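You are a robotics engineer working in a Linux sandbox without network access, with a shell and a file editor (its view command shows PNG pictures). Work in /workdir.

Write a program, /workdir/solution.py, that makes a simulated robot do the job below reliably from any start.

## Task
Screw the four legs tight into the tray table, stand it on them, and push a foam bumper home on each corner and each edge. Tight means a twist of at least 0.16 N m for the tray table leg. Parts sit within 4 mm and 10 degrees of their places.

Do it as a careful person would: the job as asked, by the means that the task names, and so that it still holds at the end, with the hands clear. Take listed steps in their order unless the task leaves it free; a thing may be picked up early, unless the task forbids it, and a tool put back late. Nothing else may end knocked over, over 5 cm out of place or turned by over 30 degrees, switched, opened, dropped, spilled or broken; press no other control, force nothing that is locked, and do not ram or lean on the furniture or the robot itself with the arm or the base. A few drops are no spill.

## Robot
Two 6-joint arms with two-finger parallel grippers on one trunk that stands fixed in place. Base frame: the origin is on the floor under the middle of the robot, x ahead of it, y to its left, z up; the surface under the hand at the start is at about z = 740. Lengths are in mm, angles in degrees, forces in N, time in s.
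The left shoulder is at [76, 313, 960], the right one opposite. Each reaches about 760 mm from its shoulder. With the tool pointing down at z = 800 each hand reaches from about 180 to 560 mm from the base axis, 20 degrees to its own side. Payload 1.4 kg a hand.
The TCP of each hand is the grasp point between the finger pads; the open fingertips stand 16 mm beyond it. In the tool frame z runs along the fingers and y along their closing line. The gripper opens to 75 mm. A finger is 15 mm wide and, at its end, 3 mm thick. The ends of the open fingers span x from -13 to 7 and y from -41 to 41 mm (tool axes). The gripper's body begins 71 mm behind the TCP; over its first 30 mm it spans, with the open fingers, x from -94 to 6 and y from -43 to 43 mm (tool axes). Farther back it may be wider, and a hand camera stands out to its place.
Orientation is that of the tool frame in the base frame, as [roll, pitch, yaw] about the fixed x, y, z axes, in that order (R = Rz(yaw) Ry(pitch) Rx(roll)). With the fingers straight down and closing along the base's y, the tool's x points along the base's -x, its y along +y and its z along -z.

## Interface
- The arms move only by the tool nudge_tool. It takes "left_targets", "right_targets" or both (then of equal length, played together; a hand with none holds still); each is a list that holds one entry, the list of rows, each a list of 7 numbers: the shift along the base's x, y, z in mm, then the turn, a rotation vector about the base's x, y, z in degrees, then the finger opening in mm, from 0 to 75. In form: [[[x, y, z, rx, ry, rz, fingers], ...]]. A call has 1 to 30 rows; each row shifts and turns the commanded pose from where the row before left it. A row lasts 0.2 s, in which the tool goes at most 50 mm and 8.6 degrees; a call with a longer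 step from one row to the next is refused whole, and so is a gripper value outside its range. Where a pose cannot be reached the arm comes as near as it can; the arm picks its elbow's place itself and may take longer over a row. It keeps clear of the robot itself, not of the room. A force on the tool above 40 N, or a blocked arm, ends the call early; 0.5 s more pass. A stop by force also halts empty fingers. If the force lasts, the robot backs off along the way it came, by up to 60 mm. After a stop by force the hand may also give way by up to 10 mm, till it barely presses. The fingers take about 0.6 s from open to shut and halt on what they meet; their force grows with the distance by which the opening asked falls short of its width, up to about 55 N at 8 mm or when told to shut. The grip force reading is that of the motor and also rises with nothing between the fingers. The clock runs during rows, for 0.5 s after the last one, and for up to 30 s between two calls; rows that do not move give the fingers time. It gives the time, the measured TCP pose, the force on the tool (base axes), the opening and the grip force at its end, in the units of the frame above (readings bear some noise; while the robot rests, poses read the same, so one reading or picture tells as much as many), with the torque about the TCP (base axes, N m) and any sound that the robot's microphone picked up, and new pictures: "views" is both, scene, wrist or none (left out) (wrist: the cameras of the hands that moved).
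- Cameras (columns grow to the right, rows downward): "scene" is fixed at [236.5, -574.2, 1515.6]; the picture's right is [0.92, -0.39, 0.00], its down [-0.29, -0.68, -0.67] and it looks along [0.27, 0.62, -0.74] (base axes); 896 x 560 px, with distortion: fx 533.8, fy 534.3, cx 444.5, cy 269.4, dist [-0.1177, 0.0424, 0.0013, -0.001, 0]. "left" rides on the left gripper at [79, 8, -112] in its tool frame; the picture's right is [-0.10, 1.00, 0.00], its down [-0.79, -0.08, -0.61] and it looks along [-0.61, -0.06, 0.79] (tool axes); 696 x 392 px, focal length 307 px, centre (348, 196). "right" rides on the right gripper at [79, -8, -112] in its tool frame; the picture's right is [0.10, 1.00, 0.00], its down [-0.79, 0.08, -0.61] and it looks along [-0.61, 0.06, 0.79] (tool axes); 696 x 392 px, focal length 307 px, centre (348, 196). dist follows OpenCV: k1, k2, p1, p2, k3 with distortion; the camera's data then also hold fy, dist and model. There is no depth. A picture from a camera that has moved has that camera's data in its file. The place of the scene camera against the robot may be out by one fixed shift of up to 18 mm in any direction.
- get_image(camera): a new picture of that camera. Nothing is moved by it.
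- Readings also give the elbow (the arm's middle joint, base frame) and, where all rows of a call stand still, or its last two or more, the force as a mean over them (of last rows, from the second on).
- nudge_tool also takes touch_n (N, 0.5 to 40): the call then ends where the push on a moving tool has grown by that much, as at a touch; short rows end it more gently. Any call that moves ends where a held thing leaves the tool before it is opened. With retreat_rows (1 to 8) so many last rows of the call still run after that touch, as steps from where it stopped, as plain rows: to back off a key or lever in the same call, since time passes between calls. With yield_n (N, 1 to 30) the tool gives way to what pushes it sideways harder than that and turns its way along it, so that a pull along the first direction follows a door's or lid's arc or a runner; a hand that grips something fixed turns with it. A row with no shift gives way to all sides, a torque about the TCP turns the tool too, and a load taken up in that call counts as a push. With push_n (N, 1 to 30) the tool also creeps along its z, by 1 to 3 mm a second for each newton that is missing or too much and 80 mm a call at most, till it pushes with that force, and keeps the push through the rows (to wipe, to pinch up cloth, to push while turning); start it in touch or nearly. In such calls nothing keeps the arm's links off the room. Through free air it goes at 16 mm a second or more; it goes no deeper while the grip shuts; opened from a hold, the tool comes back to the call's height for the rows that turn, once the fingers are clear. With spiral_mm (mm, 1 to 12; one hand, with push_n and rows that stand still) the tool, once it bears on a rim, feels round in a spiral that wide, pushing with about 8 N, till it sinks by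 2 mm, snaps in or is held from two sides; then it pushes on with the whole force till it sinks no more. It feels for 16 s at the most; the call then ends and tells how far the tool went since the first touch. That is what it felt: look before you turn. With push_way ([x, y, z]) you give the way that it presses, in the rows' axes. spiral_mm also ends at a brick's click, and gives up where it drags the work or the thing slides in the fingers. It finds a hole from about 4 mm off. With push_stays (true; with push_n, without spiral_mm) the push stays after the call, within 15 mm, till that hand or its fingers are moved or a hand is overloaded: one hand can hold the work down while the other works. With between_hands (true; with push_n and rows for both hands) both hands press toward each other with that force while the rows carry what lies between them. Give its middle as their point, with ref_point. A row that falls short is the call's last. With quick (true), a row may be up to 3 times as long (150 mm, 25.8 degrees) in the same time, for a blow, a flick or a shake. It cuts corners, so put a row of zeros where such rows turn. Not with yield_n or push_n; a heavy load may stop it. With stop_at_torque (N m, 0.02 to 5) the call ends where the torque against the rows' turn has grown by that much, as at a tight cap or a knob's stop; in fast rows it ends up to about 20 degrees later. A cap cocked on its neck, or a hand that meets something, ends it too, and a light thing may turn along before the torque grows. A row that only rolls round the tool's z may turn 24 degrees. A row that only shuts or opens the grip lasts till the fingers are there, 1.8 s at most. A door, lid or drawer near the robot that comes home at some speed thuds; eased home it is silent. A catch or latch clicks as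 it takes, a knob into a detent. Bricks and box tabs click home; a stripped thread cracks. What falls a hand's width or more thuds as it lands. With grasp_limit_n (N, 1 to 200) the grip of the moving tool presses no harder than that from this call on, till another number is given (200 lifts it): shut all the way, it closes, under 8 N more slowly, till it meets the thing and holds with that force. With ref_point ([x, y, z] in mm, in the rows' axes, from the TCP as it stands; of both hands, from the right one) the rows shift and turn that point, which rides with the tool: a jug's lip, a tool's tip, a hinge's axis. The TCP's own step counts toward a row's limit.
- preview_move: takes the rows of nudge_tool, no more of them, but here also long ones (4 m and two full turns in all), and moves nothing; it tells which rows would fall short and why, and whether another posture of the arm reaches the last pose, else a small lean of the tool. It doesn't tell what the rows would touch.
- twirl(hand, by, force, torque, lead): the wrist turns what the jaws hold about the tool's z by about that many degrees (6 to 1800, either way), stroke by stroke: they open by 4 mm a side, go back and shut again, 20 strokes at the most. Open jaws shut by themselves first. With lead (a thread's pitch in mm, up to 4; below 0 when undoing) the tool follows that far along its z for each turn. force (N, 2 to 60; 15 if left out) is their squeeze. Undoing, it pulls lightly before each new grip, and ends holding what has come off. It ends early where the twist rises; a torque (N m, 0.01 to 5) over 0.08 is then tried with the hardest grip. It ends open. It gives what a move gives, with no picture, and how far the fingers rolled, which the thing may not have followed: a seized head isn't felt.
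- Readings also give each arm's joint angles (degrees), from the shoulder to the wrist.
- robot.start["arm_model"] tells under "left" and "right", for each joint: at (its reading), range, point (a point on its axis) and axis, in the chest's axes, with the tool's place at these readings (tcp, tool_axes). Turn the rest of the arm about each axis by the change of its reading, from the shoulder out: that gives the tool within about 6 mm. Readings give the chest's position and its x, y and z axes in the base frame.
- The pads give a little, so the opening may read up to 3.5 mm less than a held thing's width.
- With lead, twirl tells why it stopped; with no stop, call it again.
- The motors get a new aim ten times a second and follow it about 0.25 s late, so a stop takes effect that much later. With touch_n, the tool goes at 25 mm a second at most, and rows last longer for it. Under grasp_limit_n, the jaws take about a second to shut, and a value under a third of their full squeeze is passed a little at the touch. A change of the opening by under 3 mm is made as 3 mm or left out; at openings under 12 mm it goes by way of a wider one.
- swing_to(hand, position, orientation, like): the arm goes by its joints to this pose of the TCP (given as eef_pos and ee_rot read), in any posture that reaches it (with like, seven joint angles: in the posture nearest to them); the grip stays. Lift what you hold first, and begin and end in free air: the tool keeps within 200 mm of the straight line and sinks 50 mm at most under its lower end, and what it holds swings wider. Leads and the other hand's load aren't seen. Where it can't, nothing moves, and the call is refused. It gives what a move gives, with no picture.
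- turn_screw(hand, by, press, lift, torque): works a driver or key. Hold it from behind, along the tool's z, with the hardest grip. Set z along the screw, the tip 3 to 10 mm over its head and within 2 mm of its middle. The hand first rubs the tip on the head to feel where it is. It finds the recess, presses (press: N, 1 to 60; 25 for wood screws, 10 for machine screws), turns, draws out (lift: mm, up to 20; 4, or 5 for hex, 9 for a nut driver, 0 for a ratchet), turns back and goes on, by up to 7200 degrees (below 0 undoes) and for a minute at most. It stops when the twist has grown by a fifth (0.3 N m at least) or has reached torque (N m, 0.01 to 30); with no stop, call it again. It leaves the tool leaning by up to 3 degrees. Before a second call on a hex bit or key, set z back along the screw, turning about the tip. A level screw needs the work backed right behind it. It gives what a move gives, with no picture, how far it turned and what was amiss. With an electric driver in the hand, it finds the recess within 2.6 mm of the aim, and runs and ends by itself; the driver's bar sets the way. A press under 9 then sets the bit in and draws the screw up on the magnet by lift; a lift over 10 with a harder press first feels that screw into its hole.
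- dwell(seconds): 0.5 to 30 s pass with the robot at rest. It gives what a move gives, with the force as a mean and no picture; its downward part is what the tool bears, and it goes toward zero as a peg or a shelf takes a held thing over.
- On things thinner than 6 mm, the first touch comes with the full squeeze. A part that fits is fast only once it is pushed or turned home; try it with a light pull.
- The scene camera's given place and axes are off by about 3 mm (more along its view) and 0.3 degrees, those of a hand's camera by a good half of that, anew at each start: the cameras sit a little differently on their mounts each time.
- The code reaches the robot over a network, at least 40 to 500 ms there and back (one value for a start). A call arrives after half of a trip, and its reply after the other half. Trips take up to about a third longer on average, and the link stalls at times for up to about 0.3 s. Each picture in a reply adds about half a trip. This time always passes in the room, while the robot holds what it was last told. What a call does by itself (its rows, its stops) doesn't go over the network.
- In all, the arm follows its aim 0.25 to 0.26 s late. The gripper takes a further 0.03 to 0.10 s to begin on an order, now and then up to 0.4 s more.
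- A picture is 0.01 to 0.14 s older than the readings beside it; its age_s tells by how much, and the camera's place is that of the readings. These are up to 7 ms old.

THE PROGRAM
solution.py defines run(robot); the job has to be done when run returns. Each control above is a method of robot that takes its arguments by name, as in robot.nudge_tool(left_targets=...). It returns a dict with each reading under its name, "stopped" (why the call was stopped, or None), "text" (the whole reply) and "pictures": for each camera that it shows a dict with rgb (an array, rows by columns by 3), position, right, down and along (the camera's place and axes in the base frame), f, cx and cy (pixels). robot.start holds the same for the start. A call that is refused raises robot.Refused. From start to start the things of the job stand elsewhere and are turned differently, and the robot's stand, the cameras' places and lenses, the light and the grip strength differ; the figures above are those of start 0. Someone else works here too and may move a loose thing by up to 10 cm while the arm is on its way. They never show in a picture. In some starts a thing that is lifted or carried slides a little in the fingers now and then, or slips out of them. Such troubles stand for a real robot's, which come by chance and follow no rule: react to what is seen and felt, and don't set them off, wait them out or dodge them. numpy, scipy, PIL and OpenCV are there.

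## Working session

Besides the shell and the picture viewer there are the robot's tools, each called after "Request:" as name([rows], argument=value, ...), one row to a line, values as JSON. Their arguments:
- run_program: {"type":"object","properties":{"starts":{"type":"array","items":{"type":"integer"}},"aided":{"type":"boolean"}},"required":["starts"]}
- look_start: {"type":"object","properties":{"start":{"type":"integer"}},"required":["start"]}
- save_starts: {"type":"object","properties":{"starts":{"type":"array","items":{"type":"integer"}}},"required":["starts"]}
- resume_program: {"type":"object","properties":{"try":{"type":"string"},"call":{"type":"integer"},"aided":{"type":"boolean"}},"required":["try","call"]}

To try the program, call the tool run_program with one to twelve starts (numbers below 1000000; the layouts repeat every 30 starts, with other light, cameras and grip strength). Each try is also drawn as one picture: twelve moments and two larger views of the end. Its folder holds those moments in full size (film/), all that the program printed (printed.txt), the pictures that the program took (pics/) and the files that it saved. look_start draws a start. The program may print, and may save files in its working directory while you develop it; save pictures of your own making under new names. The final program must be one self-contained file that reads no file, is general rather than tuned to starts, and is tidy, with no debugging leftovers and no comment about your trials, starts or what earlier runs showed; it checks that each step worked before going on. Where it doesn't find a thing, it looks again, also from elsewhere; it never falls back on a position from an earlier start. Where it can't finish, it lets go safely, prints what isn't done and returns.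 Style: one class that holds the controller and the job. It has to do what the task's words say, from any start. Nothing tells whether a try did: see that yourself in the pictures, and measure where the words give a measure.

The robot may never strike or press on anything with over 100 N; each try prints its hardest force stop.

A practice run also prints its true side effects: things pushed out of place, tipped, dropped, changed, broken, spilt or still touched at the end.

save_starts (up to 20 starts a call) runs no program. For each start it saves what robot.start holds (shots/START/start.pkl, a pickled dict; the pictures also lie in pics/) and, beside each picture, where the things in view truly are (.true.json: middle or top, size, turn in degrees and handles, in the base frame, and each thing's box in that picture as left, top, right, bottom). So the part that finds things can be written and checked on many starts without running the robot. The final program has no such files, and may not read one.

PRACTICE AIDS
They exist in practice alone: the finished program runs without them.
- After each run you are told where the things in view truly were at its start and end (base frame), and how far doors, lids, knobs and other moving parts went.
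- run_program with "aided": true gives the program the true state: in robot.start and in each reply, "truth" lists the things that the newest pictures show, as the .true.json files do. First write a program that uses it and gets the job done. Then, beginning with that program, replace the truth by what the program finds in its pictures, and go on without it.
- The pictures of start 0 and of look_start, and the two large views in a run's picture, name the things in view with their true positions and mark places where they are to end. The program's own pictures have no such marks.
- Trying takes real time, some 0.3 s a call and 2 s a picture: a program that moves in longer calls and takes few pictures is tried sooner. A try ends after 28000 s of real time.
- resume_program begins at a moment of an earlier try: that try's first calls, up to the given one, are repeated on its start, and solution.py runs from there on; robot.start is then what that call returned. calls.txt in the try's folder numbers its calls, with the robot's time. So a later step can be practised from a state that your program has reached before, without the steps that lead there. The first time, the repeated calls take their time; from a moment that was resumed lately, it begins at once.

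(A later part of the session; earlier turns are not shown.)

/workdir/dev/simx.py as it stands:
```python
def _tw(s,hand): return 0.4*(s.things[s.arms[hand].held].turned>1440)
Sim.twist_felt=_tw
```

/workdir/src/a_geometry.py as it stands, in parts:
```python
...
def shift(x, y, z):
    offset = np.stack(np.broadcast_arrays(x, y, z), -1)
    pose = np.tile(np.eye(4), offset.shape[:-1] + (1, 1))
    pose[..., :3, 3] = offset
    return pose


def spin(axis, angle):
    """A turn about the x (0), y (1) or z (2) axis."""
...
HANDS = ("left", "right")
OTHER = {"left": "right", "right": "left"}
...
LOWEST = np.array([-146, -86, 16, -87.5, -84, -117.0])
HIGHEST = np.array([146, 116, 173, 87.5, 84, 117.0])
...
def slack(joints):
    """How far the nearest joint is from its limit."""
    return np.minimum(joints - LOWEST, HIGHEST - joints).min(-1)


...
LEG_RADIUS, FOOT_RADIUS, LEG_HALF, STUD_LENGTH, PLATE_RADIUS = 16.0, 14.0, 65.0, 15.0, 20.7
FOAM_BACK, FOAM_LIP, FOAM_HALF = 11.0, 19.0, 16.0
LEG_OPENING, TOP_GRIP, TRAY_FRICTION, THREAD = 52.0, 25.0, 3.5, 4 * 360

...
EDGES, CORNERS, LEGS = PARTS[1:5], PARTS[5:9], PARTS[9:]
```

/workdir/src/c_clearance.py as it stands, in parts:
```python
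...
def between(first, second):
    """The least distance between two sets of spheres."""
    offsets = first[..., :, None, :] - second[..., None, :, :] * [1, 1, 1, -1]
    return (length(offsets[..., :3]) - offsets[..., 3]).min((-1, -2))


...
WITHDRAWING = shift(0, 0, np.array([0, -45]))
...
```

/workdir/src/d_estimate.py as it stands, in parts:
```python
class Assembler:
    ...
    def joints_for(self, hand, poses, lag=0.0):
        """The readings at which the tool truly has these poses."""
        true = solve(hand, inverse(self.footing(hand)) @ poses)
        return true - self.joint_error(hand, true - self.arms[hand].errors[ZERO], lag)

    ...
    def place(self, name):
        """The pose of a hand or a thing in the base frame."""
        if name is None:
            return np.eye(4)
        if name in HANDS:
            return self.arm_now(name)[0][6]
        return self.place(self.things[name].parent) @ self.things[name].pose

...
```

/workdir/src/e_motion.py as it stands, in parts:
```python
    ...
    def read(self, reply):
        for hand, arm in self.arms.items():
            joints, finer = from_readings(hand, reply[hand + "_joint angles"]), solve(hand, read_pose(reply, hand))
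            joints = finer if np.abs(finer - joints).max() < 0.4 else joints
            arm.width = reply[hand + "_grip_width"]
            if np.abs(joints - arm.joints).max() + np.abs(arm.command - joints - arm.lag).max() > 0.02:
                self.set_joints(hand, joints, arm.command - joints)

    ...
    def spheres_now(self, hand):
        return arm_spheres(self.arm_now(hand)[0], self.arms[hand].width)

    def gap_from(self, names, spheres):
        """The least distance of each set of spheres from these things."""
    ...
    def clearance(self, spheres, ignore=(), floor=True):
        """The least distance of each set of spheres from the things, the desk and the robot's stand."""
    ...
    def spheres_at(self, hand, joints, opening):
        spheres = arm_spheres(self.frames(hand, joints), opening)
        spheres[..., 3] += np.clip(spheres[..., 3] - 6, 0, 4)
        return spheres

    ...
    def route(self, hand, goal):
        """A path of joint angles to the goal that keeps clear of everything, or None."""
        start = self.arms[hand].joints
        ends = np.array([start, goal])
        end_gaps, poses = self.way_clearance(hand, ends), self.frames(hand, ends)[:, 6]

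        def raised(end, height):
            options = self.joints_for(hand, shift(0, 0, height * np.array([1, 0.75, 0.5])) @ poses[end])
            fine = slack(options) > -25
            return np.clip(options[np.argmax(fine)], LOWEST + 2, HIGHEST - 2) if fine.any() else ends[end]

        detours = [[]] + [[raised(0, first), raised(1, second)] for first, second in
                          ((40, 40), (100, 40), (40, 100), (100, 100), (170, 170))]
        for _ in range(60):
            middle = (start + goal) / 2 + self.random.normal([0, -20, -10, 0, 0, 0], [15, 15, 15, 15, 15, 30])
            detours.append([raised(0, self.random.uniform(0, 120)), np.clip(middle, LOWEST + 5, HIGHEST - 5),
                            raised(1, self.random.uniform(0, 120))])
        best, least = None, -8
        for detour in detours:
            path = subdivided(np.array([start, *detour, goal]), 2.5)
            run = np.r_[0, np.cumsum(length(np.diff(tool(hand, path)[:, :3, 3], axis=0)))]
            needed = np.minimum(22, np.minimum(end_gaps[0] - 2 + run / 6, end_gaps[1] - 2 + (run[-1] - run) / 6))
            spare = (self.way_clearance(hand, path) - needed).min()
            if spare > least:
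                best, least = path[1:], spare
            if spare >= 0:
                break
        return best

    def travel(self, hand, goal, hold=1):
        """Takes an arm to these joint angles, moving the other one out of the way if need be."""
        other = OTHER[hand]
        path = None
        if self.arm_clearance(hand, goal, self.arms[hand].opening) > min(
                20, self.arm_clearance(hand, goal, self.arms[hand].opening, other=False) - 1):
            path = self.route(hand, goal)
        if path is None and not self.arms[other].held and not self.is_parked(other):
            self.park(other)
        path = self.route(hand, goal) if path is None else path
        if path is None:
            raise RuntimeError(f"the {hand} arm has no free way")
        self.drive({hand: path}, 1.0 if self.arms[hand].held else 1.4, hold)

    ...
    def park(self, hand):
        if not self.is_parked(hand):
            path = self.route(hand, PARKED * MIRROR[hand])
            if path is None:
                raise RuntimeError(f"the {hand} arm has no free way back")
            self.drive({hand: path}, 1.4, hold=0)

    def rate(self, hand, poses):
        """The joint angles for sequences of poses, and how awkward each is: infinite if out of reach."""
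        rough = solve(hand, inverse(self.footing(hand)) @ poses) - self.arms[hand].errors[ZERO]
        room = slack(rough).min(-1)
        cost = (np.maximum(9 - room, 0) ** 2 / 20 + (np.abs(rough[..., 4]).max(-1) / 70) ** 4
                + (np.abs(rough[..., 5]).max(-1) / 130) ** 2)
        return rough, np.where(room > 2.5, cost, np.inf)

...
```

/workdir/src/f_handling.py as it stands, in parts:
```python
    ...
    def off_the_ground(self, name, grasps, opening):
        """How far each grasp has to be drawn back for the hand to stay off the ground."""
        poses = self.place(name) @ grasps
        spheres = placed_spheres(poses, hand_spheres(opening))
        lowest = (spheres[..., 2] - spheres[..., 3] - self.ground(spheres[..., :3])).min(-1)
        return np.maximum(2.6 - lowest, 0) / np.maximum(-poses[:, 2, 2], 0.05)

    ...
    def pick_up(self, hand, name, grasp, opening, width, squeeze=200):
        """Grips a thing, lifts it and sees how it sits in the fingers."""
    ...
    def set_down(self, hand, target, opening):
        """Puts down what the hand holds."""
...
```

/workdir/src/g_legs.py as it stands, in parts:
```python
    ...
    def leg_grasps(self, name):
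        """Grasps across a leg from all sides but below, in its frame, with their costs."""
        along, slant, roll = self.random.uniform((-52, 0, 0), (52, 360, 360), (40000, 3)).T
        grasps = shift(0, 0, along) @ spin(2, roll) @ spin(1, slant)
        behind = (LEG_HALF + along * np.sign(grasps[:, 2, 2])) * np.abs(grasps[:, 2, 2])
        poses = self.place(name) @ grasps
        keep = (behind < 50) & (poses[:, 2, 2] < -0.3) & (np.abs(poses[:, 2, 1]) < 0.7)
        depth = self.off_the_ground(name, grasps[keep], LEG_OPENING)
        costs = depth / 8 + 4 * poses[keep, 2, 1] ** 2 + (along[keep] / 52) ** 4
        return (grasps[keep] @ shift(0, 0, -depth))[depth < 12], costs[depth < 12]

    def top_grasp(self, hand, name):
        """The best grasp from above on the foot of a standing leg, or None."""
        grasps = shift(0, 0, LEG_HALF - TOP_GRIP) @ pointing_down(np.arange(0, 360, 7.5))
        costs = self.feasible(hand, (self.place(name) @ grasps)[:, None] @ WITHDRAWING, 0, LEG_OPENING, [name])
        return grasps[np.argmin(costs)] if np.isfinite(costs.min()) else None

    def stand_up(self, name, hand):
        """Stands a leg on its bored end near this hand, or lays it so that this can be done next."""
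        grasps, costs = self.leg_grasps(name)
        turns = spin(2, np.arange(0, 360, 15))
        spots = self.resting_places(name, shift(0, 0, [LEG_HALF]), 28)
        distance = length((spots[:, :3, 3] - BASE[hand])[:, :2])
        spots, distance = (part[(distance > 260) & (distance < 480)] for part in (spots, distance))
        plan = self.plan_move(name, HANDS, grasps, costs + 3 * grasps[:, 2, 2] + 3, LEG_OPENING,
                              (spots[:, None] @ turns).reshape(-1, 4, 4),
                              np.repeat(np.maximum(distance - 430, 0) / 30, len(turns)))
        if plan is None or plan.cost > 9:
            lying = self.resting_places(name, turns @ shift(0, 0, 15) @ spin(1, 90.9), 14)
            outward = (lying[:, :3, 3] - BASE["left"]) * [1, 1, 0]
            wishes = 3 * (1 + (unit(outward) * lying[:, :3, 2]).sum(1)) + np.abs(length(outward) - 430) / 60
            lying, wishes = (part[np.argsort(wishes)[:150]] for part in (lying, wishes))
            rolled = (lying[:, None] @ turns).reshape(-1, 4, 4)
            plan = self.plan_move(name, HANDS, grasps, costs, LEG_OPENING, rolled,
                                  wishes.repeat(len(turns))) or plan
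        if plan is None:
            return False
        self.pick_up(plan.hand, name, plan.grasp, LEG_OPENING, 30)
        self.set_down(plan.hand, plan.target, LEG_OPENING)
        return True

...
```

```bash
cd /workdir; cat > dev/m_dbg.py <<'EOF'
def main(a):
    for name in LEGS:
        G,c=a.leg_grasps(name);P=a.place(name)
        for h in HANDS:
            poses=(P@G)[:,None]@WITHDRAWING;q,aw=a.rate(h,poses);ok=np.flatnonzero(np.isfinite(aw))
            if h=='right' and not len(ok): continue
            out=[name,h,P[:3,3],P[:3,2],'n',len(G),'ik',len(ok),'ik0',np.isfinite(a.rate(h,poses[:,:1])[1]).sum()]
            if len(ok):
                ok=ok[:1500];sp=a.spheres_at(h,a.joints_for(h,poses[ok]),52);g=a.clearance(sp,[name]).min(-1);out+=['clear',(g>1.5).sum(),'best',g.max().round(1)]
                if (g>1.5).sum()<5: out+=[{n:a.gap_from([n],sp).min(-1).max().round(1) for n in a.things if n!=name and np.median(a.gap_from([n],sp).min(-1))<2}]
            if h=='left' and len(ok)>100 and (g>1.5).sum()>30: break
            print(*out)
EOF
python3 dev/sim.py m_dbg 0 9 12 14 16 17 19 25 1
```

```text
leg 3 left [755.9 426.2 755.3] [-0.1 -1.  -0. ] n 1638 ik 0 ik0 0
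== 0 calls 0 pics 0 t 0 cpu 0
leg 2 left [698.1 113.9 754.7] [ 0.3  1.  -0. ] n 1587 ik 0 ik0 0
leg 4 left [710.7  47.3 754.9] [ 0.2  1.  -0. ] n 1522 ik 0 ik0 0
== 9 calls 0 pics 0 t 0 cpu 0
leg 3 left [702.2 131.1 754.6] [ 0.3  1.  -0. ] n 1498 ik 0 ik0 0
== 12 calls 0 pics 0 t 0 cpu 1
== 14 calls 0 pics 0 t 0 cpu 1
== 16 calls 0 pics 0 t 0 cpu 1
leg 2 left [752.7 337.5 755.2] [-0.5 -0.9 -0. ] n 1684 ik 0 ik0 0
== 17 calls 0 pics 0 t 0 cpu 0
leg 1 left [674.5 -17.5 760.6] [ 0.4 -0.9 -0. ] n 1749 ik 10 ik0 10 clear 0 best -1.4 {'leg 4': np.float64(-1.4)}
leg 2 left [662.3  90.9 761.5] [-0.9  0.4 -0. ] n 1932 ik 120 ik0 120 clear 18 best 2.6
== 19 calls 0 pics 0 t 0 cpu 0
leg 1 left [670.5 318.9 755.2] [-0.3 -0.9 -0. ] n 1591 ik 62 ik0 62 clear 28 best 2.6
leg 4 left [649.6 493.3 755.5] [-0.1 -1.   0. ] n 1138 ik 10 ik0 10 clear 0 best -2.3 {}
== 25 calls 0 pics 0 t 0 cpu 1
== 1 calls 0 pics 0 t 0 cpu 0
```

```bash
cd /workdir; python3 - <<'EOF'
s=open('src/g_legs.py').read()
old=s[s.index("        along, slant, roll"):s.index("    def top_grasp")]
new='''        turns = spin(2, self.random.uniform(0, 360, 8000)) @ spin(1, self.random.uniform(0, 360, 8000))
        poses = self.place(name) @ turns
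        turns = turns[(poses[:, 2, 2] < -0.3) & (np.abs(poses[:, 2, 1]) < 0.7)].repeat(8, 0)
        along = self.random.uniform(-52, 52, len(turns))
        grasps = shift(0, 0, along) @ turns
        depth = self.off_the_ground(name, grasps, GRASP_OPENING)
        behind = (LEG_HALF + along * np.sign(turns[:, 2, 2])) * np.abs(turns[:, 2, 2]) - depth
        costs = depth / 8 + 4 * (self.place(name) @ turns)[:, 2, 1] ** 2 + (along / 52) ** 4
        keep = (depth < 12) & (behind < 50)
        return (grasps @ shift(0, 0, -depth))[keep], costs[keep]

'''
s=s.replace(old,new)
s=s.replace("costs + 3 * grasps[:, 2, 2] + 3, LEG_OPENING,","costs + 3 * grasps[:, 2, 2] + 3, GRASP_OPENING,").replace("grasps, costs, LEG_OPENING, rolled","grasps, costs, GRASP_OPENING, rolled")
s=s.replace("self.pick_up(plan.hand, name, plan.grasp, LEG_OPENING, 30)","self.pick_up(plan.hand, name, plan.grasp, GRASP_OPENING, 30)").replace("self.set_down(plan.hand, plan.target, LEG_OPENING)","self.set_down(plan.hand, plan.target, GRASP_OPENING)")
open('src/g_legs.py','w').write(s)
s=open('src/a_geometry.py').read()
s=s.replace("LEG_OPENING, TOP_GRIP, TRAY_FRICTION, THREAD = 52.0, 25.0, 3.5, 4 * 360","LEG_OPENING, GRASP_OPENING, TOP_GRIP, TRAY_FRICTION, THREAD = 54.0, 45.0, 25.0, 3.5, 4 * 360")
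open('src/a_geometry.py','w').write(s)
s=open('src/e_motion.py').read()
old=s[s.index("        def raised(end"):s.index("        best, least = None, -8")]
new='''        def raised(end, height, back=0):
            shares = np.array([1, 0.75, 0.5])
            options = self.joints_for(hand, shift(0, 0, height * shares) @ poses[end] @ shift(0, 0, -back * shares))
            fine = slack(options) > -25
            return np.clip(options[np.argmax(fine)], LOWEST + 2, HIGHEST - 2) if fine.any() else ends[end]

        detours = [[]] + [[raised(0, first), raised(1, second)] for first, second in
                          ((40, 40), (100, 40), (40, 100), (100, 100), (170, 170))]
        for count in range(120):
            lifts = self.random.uniform(-20, (140, 70), (2, 2)).clip(0)
            middle = (start + goal) / 2 + self.random.normal([0, -20, -10, 0, 0, 0], [15, 15, 15, 15, 15, 30])
            detours.append([raised(0, *lifts[0]), *[np.clip(middle, LOWEST + 5, HIGHEST - 5)] * (count % 2),
                            raised(1, *lifts[1])])
'''
s=s.replace(old,new)
old=s[s.index("        other = OTHER[hand]\n        path = None"):s.index("        if path is None:\n            raise RuntimeError(f\"the {hand} arm has no free way\")")]
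new='''        other = OTHER[hand]
        may_move = not self.arms[other].held
        if may_move and between(self.spheres_at(hand, goal, 50), self.spheres_now(other)) < 90:
            self.park(other)
        path = self.route(hand, goal)
        if path is None and may_move:
            self.park(other)
            path = self.route(hand, goal)
'''
s=s.replace(old,new)
open('src/e_motion.py','w').write(s)
EOF
python3 dev/sim.py m_legs 1 5 8 14 16 19 25 22 -v | grep -e '^==' -e plan -e Error -e '^tray' -e shift_tray -e drag  | cut -c1-150
```

```text
  plan leg 3 left 4.3 slant 55 at [ 0.5  5.  29.1] to [363.6   5.7 822.9] [0. 0. 1.]
  plan leg 4 left 3.7 slant 42 at [ 0.5  3.6 30. ] to [363.9  30.7 822.9] [0. 0. 1.]
MARK shift_tray 
MARK drag 
  plan leg 1 left 3.6 slant 43 at [ 1.   4.  13.3] to [314.2  56.4 822.9] [0. 0. 1.]
  plan leg 2 left 2.6 slant 44 at [ 0.   0.  -3.8] to [339.2  56.  822.9] [0. 0. 1.]
tray [402.2   4.4 751.9] 93.11010522107095 {'leg 1', 'leg 2', 'leg 3', 'leg 4'}
== 1 calls 176 pics 23 t 507 cpu 8
  plan leg 1 left 3.7 slant 54 at [  0.2   1.6 -19.1] to [383.7 -19.1 823.5] [0. 0. 1.]
  plan leg 2 right 3.9 slant 46 at [-0.6  4.4  6.3] to [358.9   6.  823.5] [0. 0. 1.]
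  plan leg 3 left 4.0 slant 52 at [-0.7  4.3 15.7] to [435.4 330.6 811. ] [0. 0. 1.]
tray [359.4  56.2 752.5] -90.22122636193149 {'leg 1', 'leg 2', 'leg 4', 'leg 3'}
== 5 calls 150 pics 17 t 442 cpu 6
  plan leg 2 left 4.5 slant 70 at [-0.5  4.  17.5] to [388.  -38.7 823. ] [0. 0. 1.]
  plan leg 4 None
  plan leg 4 right 6.4 slant 127 at [ -2.7   9.  -54. ] to [388.2  36.3 773. ] [-0.7  0.7 -0. ]
  plan leg 4 left 3.2 slant 39 at [-2.   3.5 19. ] to [338.8 211.5 811. ] [0. 0. 1.]
MARK shift_tray 
MARK drag 
  plan leg 3 left 4.0 slant 56 at [ 1.5  4.6 -8. ] to [413.5 111.3 823. ] [0. 0. 1.]
  plan leg 1 left 3.2 slant 48 at [-0.   0.5 -8.5] to [439.1 336.2 811. ] [0. 0. 1.]
tray [354.   91.8 752. ] -87.04726335037348 {'leg 1', 'leg 3', 'leg 2', 'leg 4'}
== 8 calls 190 pics 26 t 542 cpu 10
  plan leg 2 left 2.8 slant 52 at [ 0.   0.  -7.5] to [436.4 181.5 823.5] [0. 0. 1.]
  plan leg 4 None
  plan leg 4 None
  plan leg 1 left 4.7 slant 72 at [-0.9  3.9 35.8] to [386.   31.6 823.5] [0. 0. 1.]
MARK shift_tray 
MARK drag 
  plan leg 4 None
  plan leg 4 None
  plan leg 3 left 4.1 slant 57 at [ 0.9  3.1 14.2] to [310.9 -18.2 823.5] [0. 0. 1.]
  plan leg 4 None
  plan leg 4 None
RuntimeError: no loose leg is within reach
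== 14 calls 146 pics 21 t 410 cpu 10
  plan leg 4 right 5.9 slant 65 at [-2.3 10.6 14.1] to [ 282.9 -113.9  823.6] [0. 0. 1.]
  plan leg 2 right 7.3 slant 72 at [ 0.8  7.4 13.6] to [ 307.9 -114.1  823.6] [0. 0. 1.]
RuntimeError: the right arm has no free way
== 16 calls 49 pics 7 t 137 cpu 7
  plan leg 1 None
  plan leg 1 None
  plan leg 2 left 4.3 slant 53 at [ 1.3  4.3 -2.3] to [423.6 -88.  823.8] [0. 0. 1.]
MARK shift_tray 
FAILED shift_tray the tray can't be slid into reach
  File "<string>", line 1793, in shift_tray
RuntimeError: the tray can't be slid into reach
== 19 calls 45 pics 6 t 130 cpu 2
  plan leg 2 left 3.5 slant 54 at [1.3 2.9 7.8] to [452.6 233.8 823.7] [0. 0. 1.]
  plan leg 1 left 4.9 slant 49 at [-1.5  7.5 15.3] to [377.6 209.1 823.7] [0. 0. 1.]
  plan leg 4 None
  plan leg 4 None
  plan leg 3 left 4.1 slant 55 at [-0.1  5.4  2.2] to [377.6 209.1 823.7] [0. 0. 1.]
MARK shift_tray 
MARK drag 
  plan leg 4 None
  plan leg 4 None
RuntimeError: no loose leg is within reach
== 25 calls 140 pics 20 t 403 cpu 8
  plan leg 3 left 3.9 slant 59 at [ 0.5  3.1 -0.9] to [385.  -43.4 823.6] [0. 0. 1.]
  plan leg 2 left 2.1 slant 44 at [ 0.   0.  28.1] to [360.3   6.7 823.6] [0. 0. 1.]
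  plan leg 1 left 4.0 slant 55 at [-1.9  4.6 15.2] to [411.9 356.5 811. ] [0. 0. 1.]
tray [360.6   6.6 752.6] 89.72838145735352 {'leg 1', 'leg 3', 'leg 4', 'leg 2'}
== 22 calls 151 pics 17 t 449 cpu 5
```

```bash
cd /workdir; ls; ls src dev; wc -l src/*.py dev/*.py; ls -d tries/* 2>/dev/null | tail -20
```

```text
build.py
dev
k0.py
maps.py
pics
runs
shots
solution.py
src
start0
summ.py
dev:
all.sh
c0.py
c1.py
cal16.pkl
cal22.pkl
calb16.pkl
calb22.pkl
f0.py
f1.py
f2.py
f3.py
f4.py
g0.py
g1.py
guard.py
harness.py
jl.py
k1.py
lib.py
m_dbg.py
m_legs.py
m_p1.py
m_p2.py
m_p3.py
m_p4.py
m_p5.py
m_survey.py
mock.py
mont.py
ov.py
p1.py
p2.py
plib.py
res.py
res2.py
s1.py
s2.py
s3.py
s4.py
s5.py
s6.py
sim.py
simx.py
sv
t1.py
t2.py
t3.py
t4.py
t5.py
t6.py
t7.py
v0.py
v1.py
x.py

src:
a_geometry.py
b_pictures.py
c_clearance.py
d_estimate.py
e_motion.py
f_handling.py
g_legs.py
   342 src/a_geometry.py
   244 src/b_pictures.py
    71 src/c_clearance.py
   394 src/d_estimate.py
   333 src/e_motion.py
   176 src/f_handling.py
   254 src/g_legs.py
    14 dev/c0.py
    16 dev/c1.py
    14 dev/f0.py
    38 dev/f1.py
    48 dev/f2.py
    42 dev/f3.py
    15 dev/f4.py
    10 dev/g0.py
    33 dev/g1.py
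     6 dev/guard.py
   105 dev/harness.py
    14 dev/jl.py
    15 dev/k1.py
    58 dev/lib.py
    12 dev/m_dbg.py
     6 dev/m_legs.py
    28 dev/m_p1.py
    17 dev/m_p2.py
    19 dev/m_p3.py
    16 dev/m_p4.py
    20 dev/m_p5.py
     3 dev/m_survey.py
    31 dev/mock.py
    11 dev/mont.py
    12 dev/ov.py
    32 dev/p1.py
    34 dev/p2.py
    83 dev/plib.py
    10 dev/res.py
    20 dev/res2.py
     3 dev/s1.py
     7 dev/s2.py
    10 dev/s3.py
    17 dev/s4.py
     6 dev/s5.py
     8 dev/s6.py
    41 dev/sim.py
     2 dev/simx.py
    45 dev/t1.py
    33 dev/t2.py
    11 dev/t3.py
    28 dev/t4.py
    19 dev/t5.py
    23 dev/t6.py
    22 dev/t7.py
   150 dev/v0.py
     9 dev/v1.py
     7 dev/x.py
  3037 total
```

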